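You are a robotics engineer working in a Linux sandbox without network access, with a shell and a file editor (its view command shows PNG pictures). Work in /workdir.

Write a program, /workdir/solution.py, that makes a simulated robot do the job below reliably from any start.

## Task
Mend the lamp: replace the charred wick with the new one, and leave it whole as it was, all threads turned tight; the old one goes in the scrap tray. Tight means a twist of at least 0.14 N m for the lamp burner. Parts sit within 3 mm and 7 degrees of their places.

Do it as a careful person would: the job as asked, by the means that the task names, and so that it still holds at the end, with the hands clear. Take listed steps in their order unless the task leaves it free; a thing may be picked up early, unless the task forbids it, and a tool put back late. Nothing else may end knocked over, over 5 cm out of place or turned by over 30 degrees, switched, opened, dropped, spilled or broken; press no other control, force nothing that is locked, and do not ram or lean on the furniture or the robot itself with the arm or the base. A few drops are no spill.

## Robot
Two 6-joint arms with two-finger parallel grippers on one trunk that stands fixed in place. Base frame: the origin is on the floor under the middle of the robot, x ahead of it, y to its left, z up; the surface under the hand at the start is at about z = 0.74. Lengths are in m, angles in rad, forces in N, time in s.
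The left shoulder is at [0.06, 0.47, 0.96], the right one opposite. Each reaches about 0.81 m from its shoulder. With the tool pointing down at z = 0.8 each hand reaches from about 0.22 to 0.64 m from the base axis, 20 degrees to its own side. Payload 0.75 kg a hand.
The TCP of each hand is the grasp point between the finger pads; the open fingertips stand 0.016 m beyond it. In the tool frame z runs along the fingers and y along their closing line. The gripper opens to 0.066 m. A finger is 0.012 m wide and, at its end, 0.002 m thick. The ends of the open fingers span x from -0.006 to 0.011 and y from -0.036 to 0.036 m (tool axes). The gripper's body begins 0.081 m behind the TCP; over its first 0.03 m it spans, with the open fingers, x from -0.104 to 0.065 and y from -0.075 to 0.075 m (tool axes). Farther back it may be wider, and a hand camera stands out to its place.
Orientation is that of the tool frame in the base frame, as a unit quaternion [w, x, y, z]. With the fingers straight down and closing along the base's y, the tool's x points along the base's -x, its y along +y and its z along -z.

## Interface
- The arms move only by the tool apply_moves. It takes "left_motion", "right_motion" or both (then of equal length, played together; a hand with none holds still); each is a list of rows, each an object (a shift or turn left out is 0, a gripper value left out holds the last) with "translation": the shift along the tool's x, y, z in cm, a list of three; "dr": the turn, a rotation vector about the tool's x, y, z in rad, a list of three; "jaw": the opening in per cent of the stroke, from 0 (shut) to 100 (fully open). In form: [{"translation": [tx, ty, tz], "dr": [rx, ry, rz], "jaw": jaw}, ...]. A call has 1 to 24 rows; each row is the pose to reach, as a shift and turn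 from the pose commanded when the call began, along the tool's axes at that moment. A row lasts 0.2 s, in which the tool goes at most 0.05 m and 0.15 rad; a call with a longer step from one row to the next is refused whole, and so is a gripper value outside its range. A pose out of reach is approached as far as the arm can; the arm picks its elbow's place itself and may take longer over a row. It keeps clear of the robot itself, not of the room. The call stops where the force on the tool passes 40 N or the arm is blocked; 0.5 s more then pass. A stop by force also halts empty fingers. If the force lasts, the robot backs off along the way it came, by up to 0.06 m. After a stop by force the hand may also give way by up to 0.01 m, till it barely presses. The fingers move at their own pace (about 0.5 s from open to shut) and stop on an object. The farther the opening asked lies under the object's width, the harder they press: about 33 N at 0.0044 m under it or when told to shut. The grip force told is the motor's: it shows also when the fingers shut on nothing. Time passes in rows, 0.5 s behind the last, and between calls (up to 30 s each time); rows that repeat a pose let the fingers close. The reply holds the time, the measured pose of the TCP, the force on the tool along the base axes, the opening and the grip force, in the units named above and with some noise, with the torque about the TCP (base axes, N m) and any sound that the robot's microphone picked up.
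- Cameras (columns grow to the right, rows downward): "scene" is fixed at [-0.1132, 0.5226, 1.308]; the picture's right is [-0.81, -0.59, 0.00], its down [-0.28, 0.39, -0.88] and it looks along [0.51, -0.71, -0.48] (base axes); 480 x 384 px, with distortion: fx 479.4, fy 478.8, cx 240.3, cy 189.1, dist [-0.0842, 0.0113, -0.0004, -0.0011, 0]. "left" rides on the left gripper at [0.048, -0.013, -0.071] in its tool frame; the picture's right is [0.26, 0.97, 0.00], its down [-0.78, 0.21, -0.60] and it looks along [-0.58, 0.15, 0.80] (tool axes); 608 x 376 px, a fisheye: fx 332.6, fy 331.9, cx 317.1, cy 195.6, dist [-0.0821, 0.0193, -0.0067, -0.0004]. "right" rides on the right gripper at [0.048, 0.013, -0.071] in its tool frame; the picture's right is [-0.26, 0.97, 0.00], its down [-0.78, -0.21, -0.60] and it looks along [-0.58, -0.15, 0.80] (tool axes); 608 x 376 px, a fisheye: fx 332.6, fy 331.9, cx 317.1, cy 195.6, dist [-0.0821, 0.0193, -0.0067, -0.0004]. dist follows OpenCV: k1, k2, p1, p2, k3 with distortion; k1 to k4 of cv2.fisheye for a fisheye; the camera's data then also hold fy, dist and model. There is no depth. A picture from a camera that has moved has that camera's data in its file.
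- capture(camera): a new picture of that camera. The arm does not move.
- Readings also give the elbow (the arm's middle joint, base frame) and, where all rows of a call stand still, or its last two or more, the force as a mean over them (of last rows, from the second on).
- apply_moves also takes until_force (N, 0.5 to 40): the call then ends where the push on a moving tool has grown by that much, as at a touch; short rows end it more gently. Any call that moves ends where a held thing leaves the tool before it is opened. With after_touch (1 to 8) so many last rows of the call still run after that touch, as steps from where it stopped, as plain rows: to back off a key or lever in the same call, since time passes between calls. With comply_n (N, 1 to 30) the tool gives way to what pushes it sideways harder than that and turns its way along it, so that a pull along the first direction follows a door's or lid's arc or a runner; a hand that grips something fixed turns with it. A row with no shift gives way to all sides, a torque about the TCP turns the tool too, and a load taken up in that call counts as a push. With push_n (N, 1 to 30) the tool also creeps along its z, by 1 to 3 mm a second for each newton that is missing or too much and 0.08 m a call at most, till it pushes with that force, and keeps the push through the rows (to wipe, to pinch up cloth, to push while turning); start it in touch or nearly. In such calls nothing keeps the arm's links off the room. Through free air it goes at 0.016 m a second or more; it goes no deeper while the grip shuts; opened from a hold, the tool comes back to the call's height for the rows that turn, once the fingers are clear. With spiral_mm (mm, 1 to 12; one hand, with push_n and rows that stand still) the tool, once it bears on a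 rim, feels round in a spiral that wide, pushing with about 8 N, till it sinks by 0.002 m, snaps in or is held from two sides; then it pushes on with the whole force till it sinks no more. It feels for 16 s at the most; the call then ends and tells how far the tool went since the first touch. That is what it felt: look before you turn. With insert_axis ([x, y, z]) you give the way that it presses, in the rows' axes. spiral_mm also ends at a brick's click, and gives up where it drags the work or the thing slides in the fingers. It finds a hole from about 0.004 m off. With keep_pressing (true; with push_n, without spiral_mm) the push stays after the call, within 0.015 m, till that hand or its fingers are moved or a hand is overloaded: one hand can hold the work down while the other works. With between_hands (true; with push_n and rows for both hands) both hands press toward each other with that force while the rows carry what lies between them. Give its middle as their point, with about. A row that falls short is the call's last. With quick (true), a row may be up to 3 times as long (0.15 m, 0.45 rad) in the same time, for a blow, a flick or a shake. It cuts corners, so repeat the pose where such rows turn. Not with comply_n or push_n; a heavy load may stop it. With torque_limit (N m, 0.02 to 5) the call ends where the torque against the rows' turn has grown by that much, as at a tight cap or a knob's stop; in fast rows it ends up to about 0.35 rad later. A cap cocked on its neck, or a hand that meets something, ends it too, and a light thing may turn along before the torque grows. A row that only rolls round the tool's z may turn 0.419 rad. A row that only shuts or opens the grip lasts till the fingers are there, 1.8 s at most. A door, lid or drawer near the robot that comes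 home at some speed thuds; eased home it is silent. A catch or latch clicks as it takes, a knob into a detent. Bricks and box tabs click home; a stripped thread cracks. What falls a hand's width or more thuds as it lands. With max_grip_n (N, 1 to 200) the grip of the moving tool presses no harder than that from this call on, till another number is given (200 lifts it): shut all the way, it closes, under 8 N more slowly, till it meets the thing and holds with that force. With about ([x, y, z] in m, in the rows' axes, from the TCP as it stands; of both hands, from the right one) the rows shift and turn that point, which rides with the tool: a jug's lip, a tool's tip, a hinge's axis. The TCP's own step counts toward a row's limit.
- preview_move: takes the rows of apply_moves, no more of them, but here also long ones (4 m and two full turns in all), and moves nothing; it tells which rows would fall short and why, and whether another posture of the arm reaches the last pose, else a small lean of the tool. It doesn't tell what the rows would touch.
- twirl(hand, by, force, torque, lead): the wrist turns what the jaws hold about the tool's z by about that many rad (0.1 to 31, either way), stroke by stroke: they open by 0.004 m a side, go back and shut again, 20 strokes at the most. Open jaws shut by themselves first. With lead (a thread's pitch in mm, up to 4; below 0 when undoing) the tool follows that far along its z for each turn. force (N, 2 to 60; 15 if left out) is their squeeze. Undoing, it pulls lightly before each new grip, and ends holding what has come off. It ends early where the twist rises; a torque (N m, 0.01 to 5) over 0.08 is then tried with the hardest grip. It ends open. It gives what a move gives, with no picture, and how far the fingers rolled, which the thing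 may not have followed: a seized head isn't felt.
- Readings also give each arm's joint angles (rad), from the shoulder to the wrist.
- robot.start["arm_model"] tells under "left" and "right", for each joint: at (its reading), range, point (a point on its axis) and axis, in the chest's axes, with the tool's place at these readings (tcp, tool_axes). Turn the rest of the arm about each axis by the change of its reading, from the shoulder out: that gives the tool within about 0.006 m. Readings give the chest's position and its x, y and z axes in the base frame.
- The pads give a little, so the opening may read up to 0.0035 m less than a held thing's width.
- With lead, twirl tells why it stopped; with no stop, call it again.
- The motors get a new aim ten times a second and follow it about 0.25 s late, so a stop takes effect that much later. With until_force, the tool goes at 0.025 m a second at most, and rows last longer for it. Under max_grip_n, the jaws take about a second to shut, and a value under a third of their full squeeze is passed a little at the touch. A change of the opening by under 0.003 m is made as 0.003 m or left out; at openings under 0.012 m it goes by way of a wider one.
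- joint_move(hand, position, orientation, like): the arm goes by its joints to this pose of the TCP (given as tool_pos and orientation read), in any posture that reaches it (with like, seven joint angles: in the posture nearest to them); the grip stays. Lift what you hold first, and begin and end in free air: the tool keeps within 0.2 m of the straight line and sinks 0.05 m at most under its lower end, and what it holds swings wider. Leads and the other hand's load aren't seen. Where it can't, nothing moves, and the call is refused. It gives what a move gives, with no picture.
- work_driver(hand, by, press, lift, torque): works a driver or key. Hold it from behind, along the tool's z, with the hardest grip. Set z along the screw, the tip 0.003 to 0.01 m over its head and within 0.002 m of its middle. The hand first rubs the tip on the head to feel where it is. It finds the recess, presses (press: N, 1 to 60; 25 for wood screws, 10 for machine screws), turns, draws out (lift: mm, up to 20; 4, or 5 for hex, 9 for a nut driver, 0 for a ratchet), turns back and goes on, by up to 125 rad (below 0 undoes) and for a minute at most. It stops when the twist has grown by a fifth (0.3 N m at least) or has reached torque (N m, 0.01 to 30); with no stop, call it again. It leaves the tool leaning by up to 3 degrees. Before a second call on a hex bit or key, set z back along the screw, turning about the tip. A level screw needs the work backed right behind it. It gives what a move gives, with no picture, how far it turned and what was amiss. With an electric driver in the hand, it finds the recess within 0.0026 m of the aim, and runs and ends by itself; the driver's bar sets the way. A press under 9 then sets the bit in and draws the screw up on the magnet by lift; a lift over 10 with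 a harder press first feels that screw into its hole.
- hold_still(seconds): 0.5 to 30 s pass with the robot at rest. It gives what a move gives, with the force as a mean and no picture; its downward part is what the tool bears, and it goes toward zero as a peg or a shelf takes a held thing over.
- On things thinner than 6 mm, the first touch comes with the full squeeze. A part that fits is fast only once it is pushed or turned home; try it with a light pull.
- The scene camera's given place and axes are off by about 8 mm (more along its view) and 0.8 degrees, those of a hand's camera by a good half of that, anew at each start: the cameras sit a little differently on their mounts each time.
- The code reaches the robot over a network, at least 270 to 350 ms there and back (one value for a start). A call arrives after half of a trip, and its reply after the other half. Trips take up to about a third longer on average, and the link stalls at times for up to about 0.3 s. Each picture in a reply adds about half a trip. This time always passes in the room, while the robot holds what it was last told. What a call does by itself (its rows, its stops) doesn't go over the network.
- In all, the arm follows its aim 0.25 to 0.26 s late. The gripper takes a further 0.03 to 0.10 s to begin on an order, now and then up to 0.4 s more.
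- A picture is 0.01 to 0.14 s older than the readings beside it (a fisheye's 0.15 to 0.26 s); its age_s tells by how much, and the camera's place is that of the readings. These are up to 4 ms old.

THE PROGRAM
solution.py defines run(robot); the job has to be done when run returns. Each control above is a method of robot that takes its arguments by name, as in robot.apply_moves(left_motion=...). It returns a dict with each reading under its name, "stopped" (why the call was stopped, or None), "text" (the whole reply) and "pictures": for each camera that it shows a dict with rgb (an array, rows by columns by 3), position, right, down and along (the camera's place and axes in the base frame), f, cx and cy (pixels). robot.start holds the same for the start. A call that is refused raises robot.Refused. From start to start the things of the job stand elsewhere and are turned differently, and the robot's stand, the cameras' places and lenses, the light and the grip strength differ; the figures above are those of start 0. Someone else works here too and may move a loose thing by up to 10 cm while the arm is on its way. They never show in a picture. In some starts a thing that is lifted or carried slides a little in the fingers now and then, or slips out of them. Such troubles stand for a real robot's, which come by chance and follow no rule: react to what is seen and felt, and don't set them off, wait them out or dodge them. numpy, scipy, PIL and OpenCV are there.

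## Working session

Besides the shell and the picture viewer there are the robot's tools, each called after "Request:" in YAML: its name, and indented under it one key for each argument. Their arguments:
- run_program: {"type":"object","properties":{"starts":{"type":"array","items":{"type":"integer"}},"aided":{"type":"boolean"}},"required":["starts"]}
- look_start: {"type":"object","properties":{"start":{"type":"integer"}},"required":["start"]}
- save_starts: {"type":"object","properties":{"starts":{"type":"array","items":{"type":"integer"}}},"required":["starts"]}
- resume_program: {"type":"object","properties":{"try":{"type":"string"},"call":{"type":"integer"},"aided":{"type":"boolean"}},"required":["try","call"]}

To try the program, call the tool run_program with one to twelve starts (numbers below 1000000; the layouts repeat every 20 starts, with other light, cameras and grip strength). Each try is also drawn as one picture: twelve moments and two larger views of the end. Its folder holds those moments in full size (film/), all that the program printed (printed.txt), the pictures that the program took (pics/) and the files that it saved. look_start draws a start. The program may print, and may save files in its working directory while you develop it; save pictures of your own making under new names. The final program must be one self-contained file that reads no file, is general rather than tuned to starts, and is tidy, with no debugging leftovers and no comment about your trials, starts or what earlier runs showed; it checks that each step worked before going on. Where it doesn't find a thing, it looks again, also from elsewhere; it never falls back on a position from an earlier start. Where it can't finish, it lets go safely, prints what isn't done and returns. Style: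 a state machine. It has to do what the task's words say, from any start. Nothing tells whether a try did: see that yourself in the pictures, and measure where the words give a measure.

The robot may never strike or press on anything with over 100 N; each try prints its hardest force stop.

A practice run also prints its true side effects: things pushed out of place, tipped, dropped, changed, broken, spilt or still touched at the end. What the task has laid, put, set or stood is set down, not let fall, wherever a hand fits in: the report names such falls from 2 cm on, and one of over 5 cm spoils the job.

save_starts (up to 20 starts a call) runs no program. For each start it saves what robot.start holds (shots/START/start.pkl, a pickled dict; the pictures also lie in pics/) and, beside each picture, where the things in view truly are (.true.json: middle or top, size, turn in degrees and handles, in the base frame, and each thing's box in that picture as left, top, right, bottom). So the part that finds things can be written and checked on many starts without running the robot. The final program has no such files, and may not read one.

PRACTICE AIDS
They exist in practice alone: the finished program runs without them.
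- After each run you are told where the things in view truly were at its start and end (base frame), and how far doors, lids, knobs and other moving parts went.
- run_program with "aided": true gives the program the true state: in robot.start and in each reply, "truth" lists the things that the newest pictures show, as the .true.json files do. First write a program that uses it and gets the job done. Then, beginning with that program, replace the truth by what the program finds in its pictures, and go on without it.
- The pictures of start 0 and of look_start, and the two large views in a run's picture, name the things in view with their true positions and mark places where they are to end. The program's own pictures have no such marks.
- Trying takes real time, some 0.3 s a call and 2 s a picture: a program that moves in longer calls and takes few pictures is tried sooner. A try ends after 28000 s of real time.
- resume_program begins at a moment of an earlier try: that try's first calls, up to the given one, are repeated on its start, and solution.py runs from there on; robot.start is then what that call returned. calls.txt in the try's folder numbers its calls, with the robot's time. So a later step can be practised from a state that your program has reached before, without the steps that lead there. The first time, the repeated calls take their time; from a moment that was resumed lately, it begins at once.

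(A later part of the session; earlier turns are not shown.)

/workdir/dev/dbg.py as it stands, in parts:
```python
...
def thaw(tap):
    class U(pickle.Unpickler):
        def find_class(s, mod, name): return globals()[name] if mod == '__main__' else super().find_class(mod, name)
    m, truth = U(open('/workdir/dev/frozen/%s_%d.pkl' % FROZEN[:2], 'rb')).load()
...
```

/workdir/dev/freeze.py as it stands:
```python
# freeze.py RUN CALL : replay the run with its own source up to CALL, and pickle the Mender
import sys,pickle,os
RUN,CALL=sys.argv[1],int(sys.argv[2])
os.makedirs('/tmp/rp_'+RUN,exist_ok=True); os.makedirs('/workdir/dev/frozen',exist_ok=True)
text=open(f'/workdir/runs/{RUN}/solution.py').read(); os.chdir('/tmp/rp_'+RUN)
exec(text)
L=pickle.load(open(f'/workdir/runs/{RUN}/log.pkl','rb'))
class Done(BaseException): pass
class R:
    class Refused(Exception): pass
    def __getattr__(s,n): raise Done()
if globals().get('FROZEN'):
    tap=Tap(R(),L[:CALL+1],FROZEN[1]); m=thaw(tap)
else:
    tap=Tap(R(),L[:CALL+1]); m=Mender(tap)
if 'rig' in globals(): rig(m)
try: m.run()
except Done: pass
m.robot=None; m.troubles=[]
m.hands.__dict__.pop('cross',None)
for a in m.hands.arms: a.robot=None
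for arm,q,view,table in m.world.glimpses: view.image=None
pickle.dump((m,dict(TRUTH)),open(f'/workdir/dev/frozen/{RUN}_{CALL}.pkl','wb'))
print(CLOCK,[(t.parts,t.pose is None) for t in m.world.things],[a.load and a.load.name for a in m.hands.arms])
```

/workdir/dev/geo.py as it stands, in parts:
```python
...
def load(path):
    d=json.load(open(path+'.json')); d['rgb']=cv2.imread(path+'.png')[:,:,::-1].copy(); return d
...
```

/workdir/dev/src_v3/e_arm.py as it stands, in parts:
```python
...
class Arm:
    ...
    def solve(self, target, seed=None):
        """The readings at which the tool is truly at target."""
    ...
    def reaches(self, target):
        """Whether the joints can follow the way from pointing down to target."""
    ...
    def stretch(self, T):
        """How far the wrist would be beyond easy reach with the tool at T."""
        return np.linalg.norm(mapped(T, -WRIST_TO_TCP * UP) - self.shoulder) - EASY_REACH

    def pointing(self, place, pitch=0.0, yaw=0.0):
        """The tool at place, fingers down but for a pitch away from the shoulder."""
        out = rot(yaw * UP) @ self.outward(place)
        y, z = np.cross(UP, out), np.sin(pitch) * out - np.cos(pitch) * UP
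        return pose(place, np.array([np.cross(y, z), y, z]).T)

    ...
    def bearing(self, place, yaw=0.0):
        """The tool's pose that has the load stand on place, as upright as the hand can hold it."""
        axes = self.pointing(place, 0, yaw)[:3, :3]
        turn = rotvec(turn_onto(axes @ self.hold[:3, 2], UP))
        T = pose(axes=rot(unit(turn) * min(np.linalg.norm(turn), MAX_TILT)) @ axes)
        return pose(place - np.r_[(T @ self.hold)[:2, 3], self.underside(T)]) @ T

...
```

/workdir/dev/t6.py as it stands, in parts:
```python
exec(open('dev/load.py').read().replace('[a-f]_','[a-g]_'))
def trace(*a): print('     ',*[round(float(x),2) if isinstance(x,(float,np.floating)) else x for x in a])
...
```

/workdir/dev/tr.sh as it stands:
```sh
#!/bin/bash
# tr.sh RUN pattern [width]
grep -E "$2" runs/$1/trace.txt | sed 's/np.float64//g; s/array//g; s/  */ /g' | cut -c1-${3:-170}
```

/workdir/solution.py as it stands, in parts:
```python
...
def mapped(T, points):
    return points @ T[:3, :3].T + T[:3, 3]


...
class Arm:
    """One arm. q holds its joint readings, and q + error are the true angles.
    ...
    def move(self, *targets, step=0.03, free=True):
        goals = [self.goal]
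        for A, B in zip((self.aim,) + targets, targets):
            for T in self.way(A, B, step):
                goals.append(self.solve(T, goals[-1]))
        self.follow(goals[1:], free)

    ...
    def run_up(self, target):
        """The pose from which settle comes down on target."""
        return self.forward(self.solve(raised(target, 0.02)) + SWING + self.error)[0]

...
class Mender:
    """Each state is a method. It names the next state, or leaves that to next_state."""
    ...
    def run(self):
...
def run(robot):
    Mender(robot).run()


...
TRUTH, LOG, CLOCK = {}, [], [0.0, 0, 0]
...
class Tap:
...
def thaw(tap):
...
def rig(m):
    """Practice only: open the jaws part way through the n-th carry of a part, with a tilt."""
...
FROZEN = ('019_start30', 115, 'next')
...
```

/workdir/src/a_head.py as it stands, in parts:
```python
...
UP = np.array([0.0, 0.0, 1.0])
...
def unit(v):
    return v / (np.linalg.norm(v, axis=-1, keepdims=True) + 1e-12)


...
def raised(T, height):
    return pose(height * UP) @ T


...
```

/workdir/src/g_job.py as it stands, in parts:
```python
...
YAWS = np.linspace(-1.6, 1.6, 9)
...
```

View /workdir/runs/020_start30/film.png

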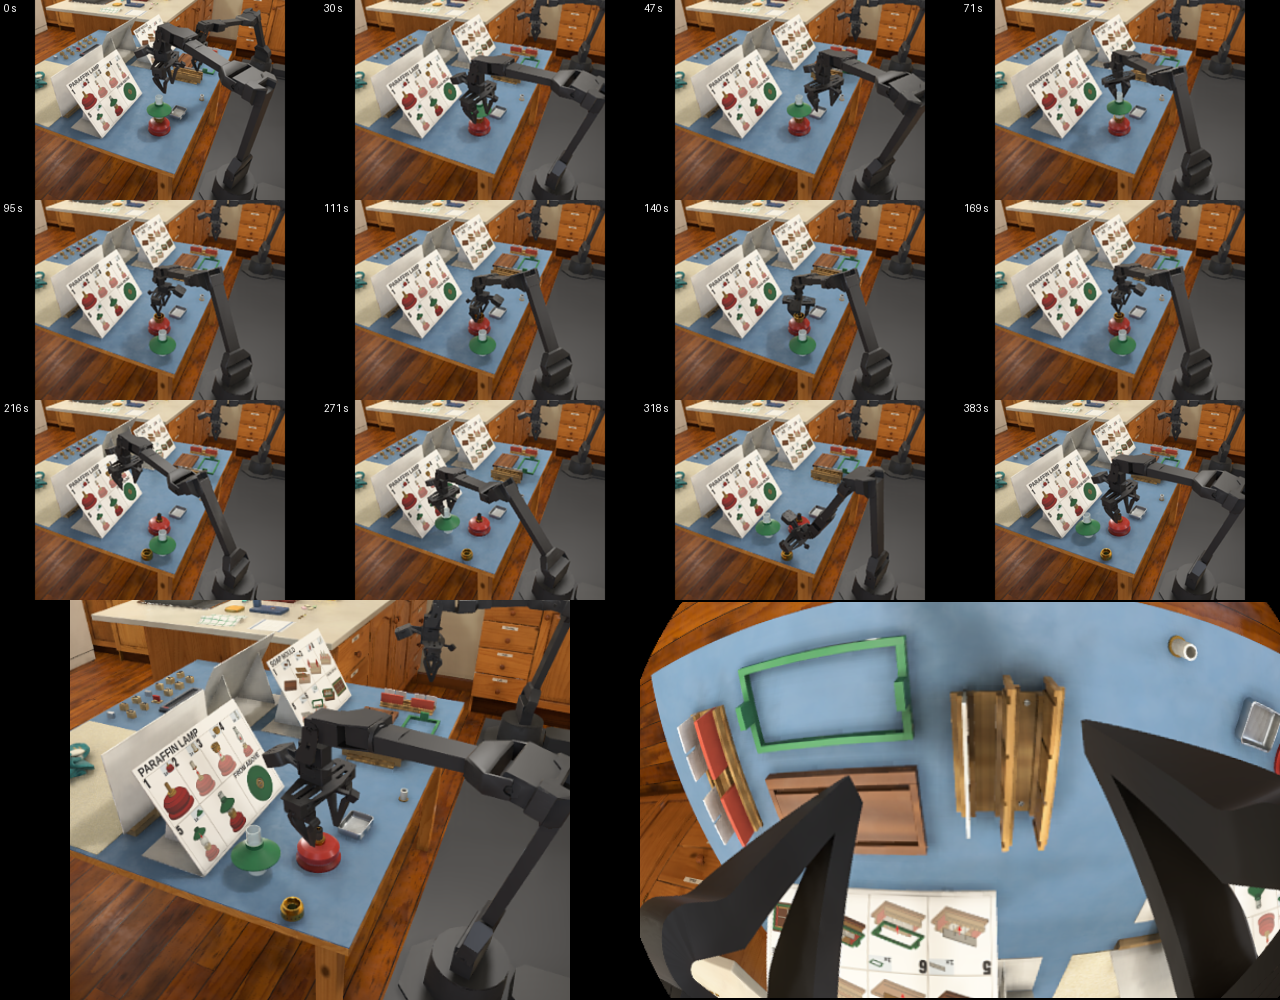

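```bash
cd /workdir && python3 dev/freeze.py 020_start30 210 | tail -1 && cat > dev/fz.py <<'EOF'
exec(open('dev/load.py').read().replace('[a-f]_','[a-g]_'))
def frozen(name):
    class U(pickle.Unpickler):
        def find_class(s, mod, name): return globals()[name] if mod == '__main__' else super().find_class(mod, name)
    return U(open(f'dev/frozen/{name}.pkl','rb')).load()
EOF
python3 - <<'EOF'
exec(open('dev/fz.py').read())
m,T=frozen('020_start30_210'); arm=m.hands.arms[0]
print(arm.limits.T, arm.goal, arm.hold)
place=np.array([0.4,0.28,0.74])
for yaw in YAWS:
    P=arm.bearing(place,yaw)
    try: q=arm.solve(raised(P,0.05),arm.solve(arm.pointing(place+0.05*UP)))
    except Trouble as e: q=None
    print(round(yaw,1),P[:3,2],(P@arm.hold)[:3,2],arm.reaches(raised(P,0.05)),round(arm.stretch(raised(P,.05)),3),q)
print('reach map: rows distance; cols (pitch,yaw)')
out=unit(np.array([1,-0.6,0]))
cols=[(p,y) for p in (0.75,-0.75) for y in (0,0.4,0.8,1.2,1.6,2.0,2.4)]
print('    ',*['%5.1f'%y for p,y in cols])
for d in np.arange(0.25,0.66,0.05):
    P=np.r_[arm.shoulder[:2],0.77]+d*out
    print('%.2f'%d,*['%5s'%('%.2f'%arm.stretch(raised(arm.pointing(P,p,y),0.05)) if arm.reaches(raised(arm.pointing(P,p,y),0.05)) and arm.reaches(arm.pointing(P,p,y)) else '-') for p,y in cols])
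EOF
dev/tr.sh 020_start30 'settle' 200 | sed -n 3,30p
```

```text
[357.8, 210, 0] [(['foot', 'old wick'], False), (['new wick'], False), (['tray'], False), (['chimney', 'shade'], False), (['burner'], True)] ['burner', None]
[[-3.05 -1.82  0.03 -3.05 -1.83 -3.05]
 [ 3.05  1.22  3.11  3.05  2.2   3.05]] [ 0.29  0.29  2.5  -0.05 -0.41  0.02] [[ 0.7   0.21  0.68 -0.01]
 [-0.29  0.96 -0.01 -0.  ]
 [-0.65 -0.19  0.73 -0.01]
 [ 0.    0.    0.    1.  ]]
-1.6 [ 0.34  0.59 -0.73] [ 0.5   0.86 -0.07] True -0.178 [ 0.83  0.53  1.87 -0.84  1.14 -0.77]
-1.2 [ 0.09  0.68 -0.73] [ 0.13  0.99 -0.07] True -0.134 [ 0.78  0.63  1.66 -0.63  1.38 -0.64]
-0.8 [-0.18  0.66 -0.73] [-0.27  0.96 -0.07] True -0.1 [ 0.7   0.72  1.49 -0.44  1.57 -0.46]
-0.4 [-0.42  0.53 -0.73] [-0.62  0.78 -0.07] True -0.079 [ 0.61  0.78  1.36 -0.25  1.71 -0.23]
0.0 [-0.6   0.33 -0.73] [-0.88  0.48 -0.07] True -0.072 [ 0.52  0.8   1.32 -0.04  1.75  0.02]
0.4 [-0.68  0.07 -0.73] [-0.99  0.1  -0.07] True -0.08 [0.42 0.78 1.37 0.17 1.7  0.28]
0.8 [-0.65 -0.2  -0.73] [-0.95 -0.3  -0.07] True -0.103 [0.34 0.71 1.5  0.37 1.56 0.51]
1.2 [-0.52 -0.44 -0.73] [-0.76 -0.64 -0.07] True -0.138 [0.26 0.63 1.68 0.56 1.36 0.68]
1.6 [-0.31 -0.61 -0.73] [-0.45 -0.89 -0.07] True -0.182 [0.21 0.52 1.89 0.77 1.12 0.81]
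reach map: rows distance; cols (pitch,yaw)
       0.0   0.4   0.8   1.2   1.6   2.0   2.4   0.0   0.4   0.8   1.2   1.6   2.0   2.4
0.25 -0.47     -     - -0.35 -0.30 -0.25 -0.22 -0.20 -0.21 -0.23 -0.26 -0.30 -0.36 -0.41
0.30 -0.42     - -0.36 -0.30 -0.25 -0.21 -0.17 -0.15 -0.16 -0.18 -0.21 -0.26 -0.31 -0.37
0.35 -0.37 -0.35 -0.31 -0.26 -0.21 -0.16 -0.13 -0.10 -0.11 -0.13 -0.17 -0.21 -0.27 -0.32
0.40 -0.32 -0.31 -0.26 -0.21 -0.16 -0.11 -0.08 -0.05 -0.06 -0.08 -0.12 -0.17 -0.22 -0.27
0.45 -0.27 -0.26 -0.22 -0.16 -0.11 -0.06 -0.03     - -0.01 -0.03 -0.07 -0.12 -0.17 -0.22
0.50 -0.22 -0.21 -0.17 -0.12 -0.06 -0.01     -     -     -     - -0.02 -0.07 -0.12 -0.18
0.55 -0.17 -0.16 -0.12 -0.07 -0.01     -     -     -     -     -     - -0.02 -0.08 -0.13
0.60 -0.12 -0.11 -0.07 -0.02     -     -     -     -     -     -     -     -     - -0.08
0.65     -     -     -     -     -     -     -     -     -     -     -     -     -     -
161 297 settle [-3.19 -1.26 -2.24]
163 299 settle [-2.24 0.76 -2.36]
165 302 settle [-3.02 -0.67 -1.59]
167 304 settle [-2.66 0.62 -1.93]
170 307 settle [ 4.46 -2.28 2.92]
172 310 settle [4.31 0.08 2.14]
174 312 settle [ 3.8 -1.28 2.38]
176 315 settle [ 3.29 -1.83 2.35]
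178 317 settle [ 5.22 -0.53 3.23]
180 320 settle [ 4.16 -1.18 1.37]
182 322 settle [ 3.97 -1.09 2.41]
184 325 settle [ 4.74 -1.85 3.41]
186 328 settle [ 5.13 -0.34 3.03]
188 330 settle [ 4.13 -1.44 2.43]
191 333 settle [ 3.88 -1.95 1.55]
193 336 settle [ 4.51 -2.68 4.09]
195 338 settle [ 4.54 -1.49 2.15]
197 341 settle [ 4.51 -1.5 2.85]
199 343 settle [ 4.08 -1.22 2.44]
201 346 settle [ 5.79 -0.89 3.72]
203 348 settle [ 3.48 -0.98 2.02]
205 350 settle [ 3.05 -0.93 1.11]
```

```bash
cd /workdir && cat > dev/rp.py <<'EOF'
# rp.py RUN CALL PATCHFILE : replay a run with its own source, after exec of a patch
import sys,pickle,os
RUN,CALL=sys.argv[1],int(sys.argv[2]); patch=open(sys.argv[3]).read()
os.makedirs('/tmp/rp_'+RUN,exist_ok=True)
text=open(f'/workdir/runs/{RUN}/solution.py').read(); os.chdir('/tmp/rp_'+RUN)
exec(text); exec(patch)
L=pickle.load(open(f'/workdir/runs/{RUN}/log.pkl','rb'))
class Done(BaseException): pass
class R:
    class Refused(Exception): pass
    def __getattr__(s,n): raise Done()
if globals().get('FROZEN'): m=thaw(Tap(R(),L[:CALL+1],FROZEN[1]))
else: m=Mender(Tap(R(),L[:CALL+1]))
if 'rig' in globals(): rig(m)
try: m.run()
except Done: pass
EOF
cat > /tmp/p1.py <<'EOF'
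def settle(self, target, tolerance, point=(0, 0, 0)):
    point = np.array(point, float)
    for attempt in range(10):
        self.move(self.run_up(target)); g=self.goal
        self.move(target, step=0.009)
        miss = mapped(self.tool, point) - mapped(target, point)
        print(CLOCK[1],self.name[0],'miss',np.round(miss*1e3,1),'delta',np.round((self.goal-g)*1e3),'err',np.round((self.q-self.goal)*1e3,1),'bias',np.round(self.bias*1e3),'band',np.round(self.band*1e3))
        if np.linalg.norm(miss * [1, 1, 0.3]) < tolerance * (1 + 0.1 * attempt):
            return
Arm.settle=settle
EOF
export OMP_NUM_THREADS=1 OPENBLAS_NUM_THREADS=1; python3 dev/rp.py 019_start33 820 /tmp/p1.py > /tmp/o33 & python3 dev/rp.py 020_start30 206 /tmp/p1.py | head -14; wait; grep miss /tmp/o33 | awk '$1<110 || $1>520' | sed 's/  */ /g; s/\. / /g' | head -90
```

```text
135 l miss [-0.2  0.5  0.9] delta [-20.  33.  31. -25. -64.  -0.] err [-2.6 -3.9  1.9  3.1  0.  -4.3] bias [-1.  3. -5.  2.  4.  4.] band [ 3. 11.  8.  4.  2.  4.]
159 l miss [-1.7 -2.7 -1. ] delta [-20.  81.   0. -25. -81.   0.] err [  3.9   1.7   1.4 -20.5   0.4  24.3] bias [-0. -1. -3.  4.  3.  1.] band [ 3. 12.  9.  4.  2.  5.]
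161 l miss [-3.2 -1.3 -2.2] delta [-20.  81.   0. -25. -81.   0.] err [ 3.9  1.9  4.5 -8.4  3.2 26.5] bias [-2.  0. -3.  9.  3.  1.] band [ 3. 11.  9.  3.  3.  5.]
163 l miss [-2.2  0.8 -2.4] delta [-20.  81.   0. -25. -81.   0.] err [ -2.3   3.8   4.7 -10.3  -1.8  14.4] bias [-3. -1. -3.  6.  8.  1.] band [ 2. 11.  9.  0.  3.  5.]
165 l miss [-3.  -0.7 -1.6] delta [-20.  81.   0. -25. -81.   0.] err [ 6.8 -0.2  5.5 14.5  2.6  7.4] bias [-6.  1. -3. -3.  5.  1.] band [ 3. 10.  9.  1.  3.  5.]
167 l miss [-2.7  0.6 -1.9] delta [-20.  81.   0. -25. -81.   0.] err [2.3 0.9 5.2 9.5 2.3 5.5] bias [ -8.   2.  -3. -10.   5.   1.] band [ 3. 10.  9.  1.  4.  5.]
170 l miss [ 4.5 -2.3  2.9] delta [-20.  81.   0. -22. -81.  -3.] err [  2.9   0.6 -10.1   1.9  -5.   -7.6] bias [-6.  1.  1. -4.  4. -1.] band [ 4. 10.  8.  3.  2.  3.]
172 l miss [4.3 0.1 2.1] delta [-20.  81.   0. -22. -81.  -3.] err [ -5.3   0.6 -10.3 -10.5   1.    6.2] bias [-3. -0.  1.  1.  6. -5.] band [ 4. 10.  8.  2.  3.  3.]
174 l miss [ 3.8 -1.3  2.4] delta [-20.  81.   0. -22. -81.  -3.] err [ -3.8  -0.6 -10.  -22.4   2.3  20.2] bias [  0.   2.   1.  11.   6. -12.] band [ 4. 10.  8.  1.  4.  5.]
176 l miss [ 3.3 -1.8  2.3] delta [-20.  81.   0. -22. -81.  -3.] err [  3.3  -2.3 -10.7   5.3   8.6  -3.1] bias [ -4.   4.   1.   2.  -1. -10.] band [ 3. 10.  8.  0.  4.  5.]
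178 l miss [ 5.2 -0.5  3.2] delta [-20.  81.   0. -22. -81.  -3.] err [ -3.1  -0.2 -10.9  -3.4  -3.4  -2.7] bias [ -0.   5.   1.  10.   2. -11.] band [ 4. 10.  8.  2.  4.  4.]
180 l miss [ 4.2 -1.2  1.4] delta [-20.  81.   0. -22. -81.  -3.] err [ -2.1   4.6 -10.1 -10.3  -5.1   8.2] bias [ -2.   3.   1.   8.   6. -12.] band [ 3.  9.  8. -2.  4.  5.]
182 l miss [ 4.  -1.1  2.4] delta [-20.  81.   0. -22. -81.  -3.] err [ -2.   -0.8 -10.7 -10.3   3.9   4.3] bias [  4.  -0.   1.  19.   9. -15.] band [ 4. 10.  8. -1.  5.  5.]
184 l miss [ 4.7 -1.9  3.4] delta [-20.  81.   0. -22. -81.  -3.] err [  3.3  -1.1 -10.5  10.7  -3.1  -0.6] bias [  0.   1.   1.  13.   5. -16.] band [ 4. 10.  8. -0.  4.  5.]
21 l miss [ 1.6 0.6 -1.2] delta [-20 -5 76 -25 -71 0.] err [ -4.1 10.2 -14.7 3.9 10.8 -8.5] bias [ 1 -6 3 -3 -5 0.] band [ 3 11 10 4 4 5.]
23 l miss [ 0.4 -0.8 -2.2] delta [-20 -5 76 -25 -71 0.] err [ 1.6 11 -12.7 -3 8 -8.2] bias [ 1 -9 14 -4 -11 0.] band [ 3 11 10 3 5 5.]
25 l miss [-1 1 -3.5] delta [-20 -5 76 -25 -71 0.] err [ 1.1 0.6 9.7 -3.2 -2.6 -8.3] bias [ 1 -11 10 -3 -9 0.] band [ 4 10 8 2 4 5.]
27 l miss [ 0.3 -0.3 -1.5] delta [-20 -5 76 -25 -71 0.] err [ 1.2 0.5 4.1 -3.4 -6 -6.3] bias [ 1 -8 3 -2 -3 0.] band [ 4 11 9 2 5 5.]
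52 l miss [ 1.6 -1.9 3 ] delta [-20 16 37 -25 -53 0.] err [ -0.1 4.8 -19.3 1.2 8.9 -3.3] bias [ 0 -7 1 -2 -3 0.] band [4 9 9 2 4 5.]
54 l miss [ 0.4 -0.4 -1.7] delta [-20 16 37 -25 -53 0.] err [ -1 -0.2 6.1 2.8 -10.6 -5.7] bias [ 1 -14 5 -3 -4 0.] band [ 4 11 6 2 1 5.]
56 l miss [ 0.3 -1 5 ] delta [-20 16 37 -25 -53 0.] err [ -0.1 -12 5.9 3 -5.5 -6.3] bias [ 0 -9 -0 -3 1 0.] band [ 4 13 6 3 1 5.]
58 l miss [ 1.3 -0.4 2.4] delta [-20 16 37 -25 -53 0.] err [-1 0.5 -9.1 -0.5 4.8 -5.5] bias [ 1 -11 5 -2 -3 0.] band [ 4 13 7 3 1 5.]
60 l miss [ 0.7 1.4 -0.9] delta [-20 16 37 -25 -53 0.] err [-2.5 1.1 1.1 -0.3 0.4 -5.8] bias [ 2 -9 -2 -1 2 0.] band [ 4 12 9 3 2 5.]
62 l miss [ 0.7 -0.9 1.5] delta [-20 16 37 -25 -53 0.] err [ -0.1 3.2 -11.3 1.1 6.8 -5.4] bias [ -0 -12 7 -1 -4 0.] band [ 3 12 9 4 2 5.]
64 l miss [ 0.3 0.1 -0.2] delta [-20 16 37 -25 -53 0.] err [-0.4 -1.6 3.6 -0.3 -4.6 -5.4] bias [ -0 -17 12 -2 -8 0.] band [ 3 14 7 3 0 5.]
67 l miss [-0.4 1.4 -0.3] delta [-20 16 37 -25 -53 0.] err [-0.9 -3.3 7.3 -0.9 -1.2 -6.4] bias [ 2 -11 2 -2 -1 0.] band [ 3 13 7 3 2 5.]
69 l miss [ 0.3 -1.3 1 ] delta [-20 16 37 -25 -53 0.] err [ 1.4 3 -8.9 -0.2 3.8 -6.3] bias [ 1 -12 11 -1 -5 0.] band [ 3 13 7 3 2 5.]
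71 l miss [0.3 0.7 1 ] delta [-20 16 37 -25 -53 0.] err [-2.1 1.1 -5.6 2.6 7.9 -6.3] bias [ 1 -13 10 -1 -7 0.] band [ 3 13 9 4 3 5.]
83 l miss [ 0.1 -0.1 2.7] delta [-20 16 37 -25 -53 0.] err [ 0 -3.2 -2.8 0.2 4.5 -3.2] bias [ 1 -13 12 -1 -9 0.] band [ 3 13 10 4 5 5.]
85 l miss [ 0.1 -0.8 -0.3] delta [-20 16 37 -25 -53 0.] err [ 0.7 -2.2 5.1 0.3 -8.4 -5.1] bias [ 1 -11 5 -2 -2 0.] band [ 3 13 11 4 5 5.]
87 l miss [1.2 0.5 1.9] delta [-20 16 37 -25 -53 0.] err [-2.6 -3.5 0.5 1.5 -1.1 -6.6] bias [ 3 -15 12 -2 -6 0.] band [ 3 15 9 4 3 5.]
89 l miss [-1.5 -0.6 -0.7] delta [-20 16 37 -25 -53 0.] err [ 2.6 1.2 0.2 0.1 2.3 -5.1] bias [ 0 -16 17 -2 -11 0.] band [ 3 15 7 4 3 5.]
91 l miss [-1.5 1.1 -1.4] delta [-20 16 37 -25 -53 0.] err [ 0.4 -8.6 21.4 0.1 -13.3 -5.2] bias [ -1 -11 11 -1 -3 0.] band [ 3 16 6 5 2 5.]
93 l miss [-0.6 -0.2 -0.2] delta [-20 16 37 -25 -53 0.] err [ 2.2 -0.8 2.2 -3.5 -0.7 -5.1] bias [ -2 -10 6 1 -2 0.] band [ 3 15 6 4 2 5.]
105 l miss [ 0.1 0.9 -0.4] delta [-20 16 38 -25 -53 0.] err [-1 0.8 -0.1 -0.7 2.4 -5 ] bias [ -1 -12 9 1 -6 0.] band [ 3 15 8 4 3 5.]
107 l miss [ 0 0.2 -0.1] delta [-20 16 38 -25 -53 0.] err [-0.2 1.1 -1.9 -0.3 2.5 -5.3] bias [ -0 -14 11 -0 -8 0.] band [ 3 15 8 4 3 5.]
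532 l miss [ 0.1 0.4 -1.6] delta [-20 25 18 -25 -43 0.] err [ 0.7 3.5 -1.5 -3.3 0.6 8 ] bias [ -0 -15 14 4 -10 0.] band [ 3 12 8 2 4 5.]
535 l miss [ 0.3 0.4 -0.2] delta [-20 25 19 -25 -44 -0.] err [-0.6 4.7 -9.2 -0.7 9.5 7.4] bias [ 1 -17 13 5 -11 0.] band [ 3 12 11 2 6 5.]
547 l miss [-1.2 0.7 -0.5] delta [-20 19 34 -25 -52 -0.] err [ -0.3 -7.9 16.8 2.7 -11.7 -7.3] bias [-0 -8 -1 2 0 0.] band [ 4 14 7 3 3 5.]
549 l miss [-1 -1.1 -0.1] delta [-20 19 34 -25 -52 -0.] err [ 1.9 -0.4 1.1 2.3 -1.6 -7.7] bias [-1 -9 -1 -1 -2 0.] band [ 4 14 7 3 2 5.]
551 l miss [ 0.9 -0.9 -0.2] delta [-20 19 34 -25 -52 -0.] err [ 1.4 5.4 -9.3 -3.4 3.6 -7.2] bias [ -1 -11 1 -0 -1 0.] band [ 4 13 9 2 3 5.]
553 l miss [1 0.5 2.3] delta [-20 19 34 -25 -52 -0.] err [-3.8 -0.9 -6.1 5.4 7.1 -7.5] bias [ 1 -12 7 -2 -8 0.] band [ 4 14 9 3 3 5.]
555 l miss [1.5 1.2 0.5] delta [-20 19 34 -25 -52 -0.] err [-2.7 -3.1 4.4 -1.5 -4.9 -8.3] bias [ 1 -14 9 -1 -6 0.] band [ 3 15 7 3 2 5.]
557 l miss [-1.9 -0.3 0.4] delta [-20 19 34 -25 -52 -0.] err [ 2.6 -1.2 0.5 0.4 4.9 -8 ] bias [ 2 -10 2 -1 -4 0.] band [ 4 14 9 3 4 5.]
559 l miss [-0.3 -0 -1.8] delta [-20 19 34 -25 -52 -0.] err [ 1 5.5 -4.3 -1.4 3.5 -7.1] bias [ 0 -12 5 -0 -7 0.] band [ 4 14 9 3 4 5.]
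569 l miss [ 0.3 -1.3 1.2] delta [-20 24 26 -25 -50 -0.] err [ 1.6 1.7 -7.3 -1 4.4 -5.3] bias [ -1 -11 5 -0 -6 0.] band [ 4 14 9 3 4 5.]
571 l miss [0.8 1.2 0.2] delta [-20 24 26 -25 -50 -0.] err [-3.3 0.5 -1.8 2.5 3.6 -7.4] bias [ 0 -10 3 -1 -5 0.] band [ 4 14 10 3 5 5.]
573 l miss [-0.5 -0.4 -0.6] delta [-20 24 26 -25 -50 -0.] err [ 0.4 -3 8.3 2.5 -10 -7.6] bias [ 0 -10 4 -1 -4 0.] band [ 4 14 8 4 3 5.]
575 l miss [-0.1 -0.7 -0.5] delta [-20 24 26 -25 -50 -0.] err [ 0.4 3.3 -4.5 2.4 2.9 -7.4] bias [ -0 -13 7 -1 -5 0.] band [ 4 15 8 4 3 5.]
577 l miss [-1.2 -0.2 2 ] delta [-20 24 26 -25 -50 -0.] err [ 1.4 -7.2 6.6 1.1 -2.5 -5.1] bias [ -1 -10 3 -3 -2 0.] band [ 4 15 8 4 3 5.]
579 l miss [ 0.5 0.1 -1 ] delta [-20 24 26 -25 -50 -0.] err [ 0.2 -1 6.1 -2.9 -9.6 -7.1] bias [-0 -8 -2 -1 1 0.] band [ 4 15 7 4 2 5.]
595 l miss [ 0.5 0.1 -0.7] delta [-20 31 12 -25 -43 0.] err [-0.4 4.1 -5.6 -1.7 4.9 -2.5] bias [ 0 -11 4 2 -2 0.] band [ 4 14 9 3 3 5.]
607 l miss [ 0.7 -1.1 2.7] delta [-20 14 40 -25 -54 -0.] err [ -0.2 3 -14.7 1.8 10.5 2.2] bias [ -1 -12 2 2 -3 0.] band [ 4 14 9 3 3 5.]
609 l miss [-0 1.1 -0.1] delta [-20 14 40 -25 -54 -0.] err [-1.5 -4.7 9.2 0.2 -4.9 5.6] bias [ -1 -12 -1 1 -1 0.] band [ 4 15 7 3 3 5.]
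611 l miss [ 1.1 -1.1 1 ] delta [-20 14 40 -25 -54 -0.] err [ -0.7 8 -18.8 1.7 11 5.8] bias [ -1 -13 6 -0 -6 0.] band [ 4 13 9 3 4 5.]
613 l miss [1.9 0.3 0.3] delta [-20 14 40 -25 -54 -0.] err [-1.9 -0 -1 -1.8 -3.8 5.6] bias [ 0 -14 7 -1 -5 0.] band [ 4 13 9 3 3 5.]
615 l miss [ 0.9 -0.2 -0 ] delta [-20 14 40 -25 -54 -0.] err [-1.9 5.1 -9.5 2.3 4.9 5.5] bias [ 1 -17 9 -2 -4 0.] band [ 3 13 11 3 4 5.]
617 l miss [-0.8 0.7 0.1] delta [-20 14 40 -25 -54 -0.] err [ 0.1 -4 7.2 -0 -1.5 3.8] bias [ 1 -14 4 -2 -3 0.] band [ 3 13 10 3 4 5.]
619 l miss [-1.1 -0.5 0.9] delta [-20 14 40 -25 -54 -0.] err [ 1.9 -3 2.8 0.1 0.3 3.8] bias [ 1 -9 -4 -2 1 0.] band [ 4 13 12 3 5 5.]
621 l miss [ 0.6 -1.2 0.5] delta [-20 14 40 -25 -54 -0.] err [ 1.5 2.5 -6.6 -2 0.7 7.4] bias [ -2 -13 2 -0 0 0.] band [ 3 13 12 3 5 5.]
623 l miss [-4.2 -7 4.1] delta [-20 14 40 -25 -54 -0.] err [12.4 -2.9 -8.1 4 2.5 7.2] bias [ -7 -17 12 -3 -8 0.] band [ 5 15 11 3 4 5.]
625 l miss [ 2.7 3.1 -1.9] delta [-20 14 40 -25 -54 -0.] err [ -7.3 -3.6 13.2 -0.3 -12.7 7.3] bias [ -2 -18 9 -3 -2 0.] band [ 5 16 9 3 2 5.]
628 l miss [ 0.6 1.8 -0.4] delta [-20 15 38 -25 -54 -2.] err [-3.8 -0.1 1.6 2.2 1.9 0.4] bias [ -2 -16 7 -3 -3 -2.] band [ 4 16 9 4 3 5.]
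630 l miss [ 0.3 1.3 -0.3] delta [-20 15 39 -25 -54 -2.] err [-0.5 -2.9 6.3 -3.7 -3 -1.3] bias [ -2 -16 8 -0 -3 -2.] band [ 4 16 7 3 2 5.]
632 l miss [-0.1 -0.1 0.3] delta [-20 15 39 -25 -54 -2.] err [ -0.7 5.2 -11 2.2 10.2 -1.4] bias [ -2 -16 9 -1 -6 -2.] band [ 3 15 9 4 4 5.]
650 l miss [ 1.8 -0.4 0.3] delta [-20 15 38 -25 -53 -0.] err [ -2.6 6.6 -13.8 2.7 5.8 -6.1] bias [ -1 -14 9 -2 -5 -2.] band [ 3 14 11 4 5 5.]
652 l miss [-0.2 -0.5 -0.4] delta [-20 15 38 -25 -53 -0.] err [ 1.2 0.8 -0.1 -1 -1.2 -6.1] bias [ -2 -13 6 -1 -2 -2.] band [ 3 13 12 4 5 5.]
655 l miss [ 0.5 1.7 -1.8] delta [-20 16 38 -25 -53 -0.] err [-2 0.1 6.1 -2.2 -3.3 -6.5] bias [ -2 -13 5 -1 -1 -2.] band [ 3 13 11 4 5 5.]
657 l miss [-0.6 -0.5 1.6] delta [-20 16 38 -25 -53 -0.] err [ 1.4 -1.2 -3.1 -0.3 5 -6.4] bias [ -2 -12 5 -0 -2 -2.] band [ 3 13 12 4 6 5.]
659 l miss [ 1.1 0 -0.7] delta [-20 16 38 -25 -53 -0.] err [ -1.9 7.5 -12 1.4 7.3 -6.6] bias [ -1 -15 12 -1 -7 -2.] band [ 3 12 13 4 6 5.]
661 l miss [-0.5 0.4 -0.7] delta [-20 16 38 -25 -53 -0.] err [ 0.4 -6.2 14.2 -0.7 -11.6 -2.9] bias [ -2 -17 13 -2 -8 -2.] band [ 2 14 9 4 3 5.]
682 l miss [-1.3 -0.1 -1.1] delta [-20 16 37 -25 -53 -0.] err [ 2.1 -1.9 7.3 -1.1 -3.8 -4.6] bias [ -3 -13 9 -1 -4 -2.] band [ 3 15 8 3 2 5.]
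684 l miss [ 1.3 0.4 -1 ] delta [-20 16 37 -25 -53 -0.] err [ -1.9 8.5 -13.1 -0.8 8.6 -4.8] bias [ -1 -16 12 -1 -7 -2.] band [ 3 13 11 3 4 5.]
686 l miss [-0.1 0.5 0.4] delta [-20 16 37 -25 -53 -0.] err [-0 -2 2.4 -1.3 0.3 -6.9] bias [ 0 -13 6 -1 -3 -2.] band [ 3 13 11 3 5 5.]
707 l miss [-1.4 -1.2 0.7] delta [-20 16 37 -25 -53 -0.] err [ 3.3 -4.6 6.4 0.1 -4.8 -6.3] bias [ -1 -15 10 -1 -2 -2.] band [ 3 12 13 3 5 5.]
709 l miss [-0.3 0.4 0.7] delta [-20 16 37 -25 -53 -0.] err [-1.1 -2.4 2.1 2.4 1 -6.7] bias [ -1 -15 12 -1 -4 -2.] band [ 3 13 12 4 5 5.]
736 l miss [-2.2 1.2 -2 ] delta [-20 32 30 -25 -62 -0.] err [ 1.7 -4.9 15.4 -1.5 -13.1 4.8] bias [-2 -8 1 -2 2 -2.] band [ 3 15 8 4 2 5.]
738 l miss [-0.5 0.7 -0.6] delta [-20 32 30 -25 -62 -0.] err [-1.7 0.7 1 3.1 2.4 1.3] bias [-2 -5 -1 -2 1 -2.] band [ 3 14 8 5 2 5.]
740 l miss [-1.4 0.1 -0.3] delta [-20 32 30 -25 -62 -0.] err [ 0.3 -1.6 3.4 4.9 0.4 4.2] bias [-3 -1 -5 -4 3 -2.] band [ 3 13 8 5 3 5.]
742 l miss [-0.2 -1.3 -1.8] delta [-20 32 30 -25 -62 -0.] err [ 3.5 6.8 -3.6 -2 0.6 4.4] bias [-5 -2 -5 -2 6 -2.] band [ 3 12 9 5 4 5.]
744 l miss [-0 0.6 -0.3] delta [-20 32 30 -25 -62 -0.] err [-0.9 -0.1 1.1 -0.8 0.3 6.3] bias [-3 -3 -4 -4 6 -2.] band [ 3 12 9 5 4 5.]
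756 l miss [ -4.6 -12.4 6 ] delta [-20 2 64 -25 -65 1.] err [ 12.8 -8.3 -2.6 14.6 -11.8 7.2] bias [-9 -6 7 -4 2 -2.] band [ 5 11 8 5 1 5.]
758 l miss [ 2 6.6 -1.6] delta [-20 2 64 -25 -65 1.] err [-8.4 -0 4.4 -4.7 5.6 7.1] bias [-1 -6 4 -1 -4 -2.] band [ 5 11 8 4 1 5.]
760 l miss [-0.3 1.5 -2 ] delta [-20 2 64 -25 -65 1.] err [-0.3 3.4 -0.1 -2.4 2.8 5.5] bias [-2 -7 -3 -0 1 -2.] band [ 5 11 10 4 3 5.]
762 l miss [ 0.7 1.7 -0.6] delta [-20 2 64 -25 -65 1.] err [-0.8 5.1 -7.4 -4.5 7.9 5.4] bias [ -3 -10 -2 2 -1 -2.] band [ 4 10 11 3 5 5.]
764 l miss [-0.8 0.7 -4.8] delta [-20 2 64 -25 -65 1.] err [-1.3 4.7 7.3 2.2 -6.4 5.1] bias [ -3 -12 -1 -0 0 -2.] band [ 4 10 9 4 3 5.]
766 l miss [ 0.6 1.5 -2.4] delta [-20 2 64 -25 -65 1.] err [-4 4.1 0.3 2.1 -0 5.3] bias [ -1 -13 1 -2 -3 -2.] band [4 9 9 4 3 5.]
768 l miss [ 0.1 -0.3 -6.7] delta [-20 2 64 -25 -65 1.] err [ 1.5 2.5 17.8 -2.6 -20.7 5.3] bias [ -2 -15 -3 -1 2 -2.] band [4 9 6 3 0 5.]
770 l miss [-0.2 0.5 -1.3] delta [-20 2 64 -25 -65 1.] err [-1.9 2 0.4 2.4 0.4 5.4] bias [ -1 -15 1 -2 -1 -2.] band [ 4 9 5 3 -0 5.]
773 l miss [ 1.9 -0.7 2.1] delta [-20 3 62 -25 -64 0.] err [ -1.1 5 -15.5 -0.4 8.4 -3.7] bias [ -1 -23 8 0 -5 -2.] band [3 9 7 4 1 5.]
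775 l miss [-0.2 -0.2 1.3] delta [-20 3 62 -25 -64 0.] err [ 1.6 -5.3 5.6 -1.5 -3.6 -7.4] bias [ -1 -20 3 -0 -2 -2.] band [ 4 10 7 3 0 5.]
784 l miss [ 1.3 -1.6 3.1] delta [-20 3 62 -25 -65 1.] err [-3.1 -2.3 -5.5 6 0.1 6.3] bias [ -0 -14 5 -0 -2 -2.] band [ 4 11 6 3 1 5.]
786 l miss [-1.1 -1.6 1.2] delta [-20 3 62 -25 -65 1.] err [ 3 -0 -3.8 0.3 2.9 6.4] bias [ -3 -14 4 -0 -2 -2.] band [ 4 11 8 4 2 5.]
788 l miss [-0.5 1.5 -3.2] delta [-20 3 62 -25 -65 1.] err [-1.4 -0.1 10.6 -0.3 -6.6 6 ] bias [ -1 -14 -1 -1 1 -2.] band [ 4 11 6 3 1 5.]
790 l miss [0.7 1.1 0.9] delta [-20 3 62 -25 -65 1.] err [-1.7 -5.3 6.9 -1.3 -4.2 5.8] bias [ -2 -12 -7 -0 4 -2.] band [ 3 12 6 3 0 5.]
792 l miss [ 1.8 -1.2 2.9] delta [-20 3 62 -25 -65 1.] err [ 0.1 -1.9 -5.4 -1.7 -0.2 6.2] bias [ -3 -11 -4 2 2 -2.] band [ 3 12 7 3 0 5.]
794 l miss [0.4 0.4 1.3] delta [-20 3 62 -25 -65 1.] err [-2.2 -1.2 -2.2 1.8 2.8 6.2] bias [ -2 -10 -3 1 2 -2.] band [ 3 12 7 4 1 5.]
```

```bash
cd /workdir && python3 - <<'EOF'
import pickle,glob,numpy as np
for f in sorted(glob.glob('runs/01[6-9]*/log.pkl')):
    L=pickle.load(open(f,'rb')); out=[]
    for h in ('left','right'):
        Q=np.array([(i,*r[h+'_joint angles']) for i,(n,k,r) in enumerate(L) if h+'_joint angles' in r])
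        j=Q[:,6].argmin(); out.append('%s min bend %.2f at %d, max |forearm roll| %.2f'%(h,Q[j,6],Q[j,0],np.abs(Q[:,5]).max()))
    print(f[5:-8],*out)
EOF
grep -h "pick " runs/019*/trace.txt | awk '{$1="";$2="";print}' | sed 's/of .*//; s/  */ /g' | sort | uniq -c | sort -k3 | head -70
```

```text
016_start1 left min bend 0.59 at 234, max |forearm roll| 0.09 right min bend 0.44 at 138, max |forearm roll| 0.06
016_start15 left min bend 0.77 at 537, max |forearm roll| 0.11 right min bend 0.79 at 364, max |forearm roll| 0.13
016_start16 left min bend 0.53 at 213, max |forearm roll| 0.04 right min bend 0.38 at 159, max |forearm roll| 0.05
016_start8 left min bend 0.72 at 135, max |forearm roll| 0.09 right min bend 0.34 at 191, max |forearm roll| 0.04
018_start2 left min bend 0.45 at 209, max |forearm roll| 0.04 right min bend 1.01 at 342, max |forearm roll| 0.05
018_start23 left min bend 0.79 at 341, max |forearm roll| 0.06 right min bend 1.09 at 364, max |forearm roll| 0.04
019_start24 left min bend 0.57 at 138, max |forearm roll| 0.28 right min bend 0.62 at 183, max |forearm roll| 0.05
019_start25 left min bend 0.75 at 155, max |forearm roll| 0.21 right min bend 0.52 at 193, max |forearm roll| 0.06
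019_start29 left min bend 0.62 at 146, max |forearm roll| 0.09 right min bend 0.68 at 226, max |forearm roll| 0.04
019_start30 left min bend 0.91 at 39, max |forearm roll| 0.05 right min bend 1.40 at 179, max |forearm roll| 0.08
019_start31 left min bend 0.77 at 158, max |forearm roll| 0.08 right min bend 1.45 at 3, max |forearm roll| 0.04
019_start32 left min bend 0.72 at 159, max |forearm roll| 0.12 right min bend 1.07 at 180, max |forearm roll| 0.09
019_start33 left min bend 0.78 at 746, max |forearm roll| 0.08 right min bend 0.52 at 520, max |forearm roll| 0.05
019_start37 left min bend 0.61 at 205, max |forearm roll| 0.11 right min bend 0.55 at 155, max |forearm roll| 0.10
019_start38 left min bend 0.82 at 379, max |forearm roll| 0.05 right min bend 1.44 at 3, max |forearm roll| 0.03
019_start39 left min bend 0.67 at 128, max |forearm roll| 0.06 right min bend 0.88 at 175, max |forearm roll| 0.05
      1  pick burner left pitch, yaw [ 0. -0.8] 
      1  pick burner left pitch, yaw [0. 0.4] 
      4  pick burner left pitch, yaw [0. 0.] 
      1  pick burner left pitch, yaw [0.05 0. ] 
      1  pick burner left pitch, yaw [0.05 0.4 ] 
     14  pick chimney left pitch, yaw [0. 0.] 
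      1  pick chimney left pitch, yaw [0.12 0. ] 
      2  pick chimney left pitch, yaw [0.14 0. ] 
      1  pick chimney left pitch, yaw [0.16 0. ] 
      2  pick new wick left pitch, yaw [0. 0.] 
      2  pick new wick left pitch, yaw [0.04 0. ] 
      1  pick new wick left pitch, yaw [0.05 1.2 ] 
      2  pick new wick left pitch, yaw [0.1 0. ] 
      1  pick new wick left pitch, yaw [0.26 0. ] 
      3  pick new wick right pitch, yaw [0.25 0. ] 
      2  pick old wick left pitch, yaw [ 0. -0.4] 
      1  pick old wick left pitch, yaw [0. 0.] 
      1  pick old wick left pitch, yaw [0.16 0. ] 
      5  pick old wick left pitch, yaw [0.25 0. ] 
      1  pick old wick left pitch, yaw [0.32 0. ] 
      1  pick old wick right pitch, yaw [0. 0.8] 
      8  pick old wick right pitch, yaw [0. 0.] 
      1  pick old wick right pitch, yaw [0.22 0. ] 
```

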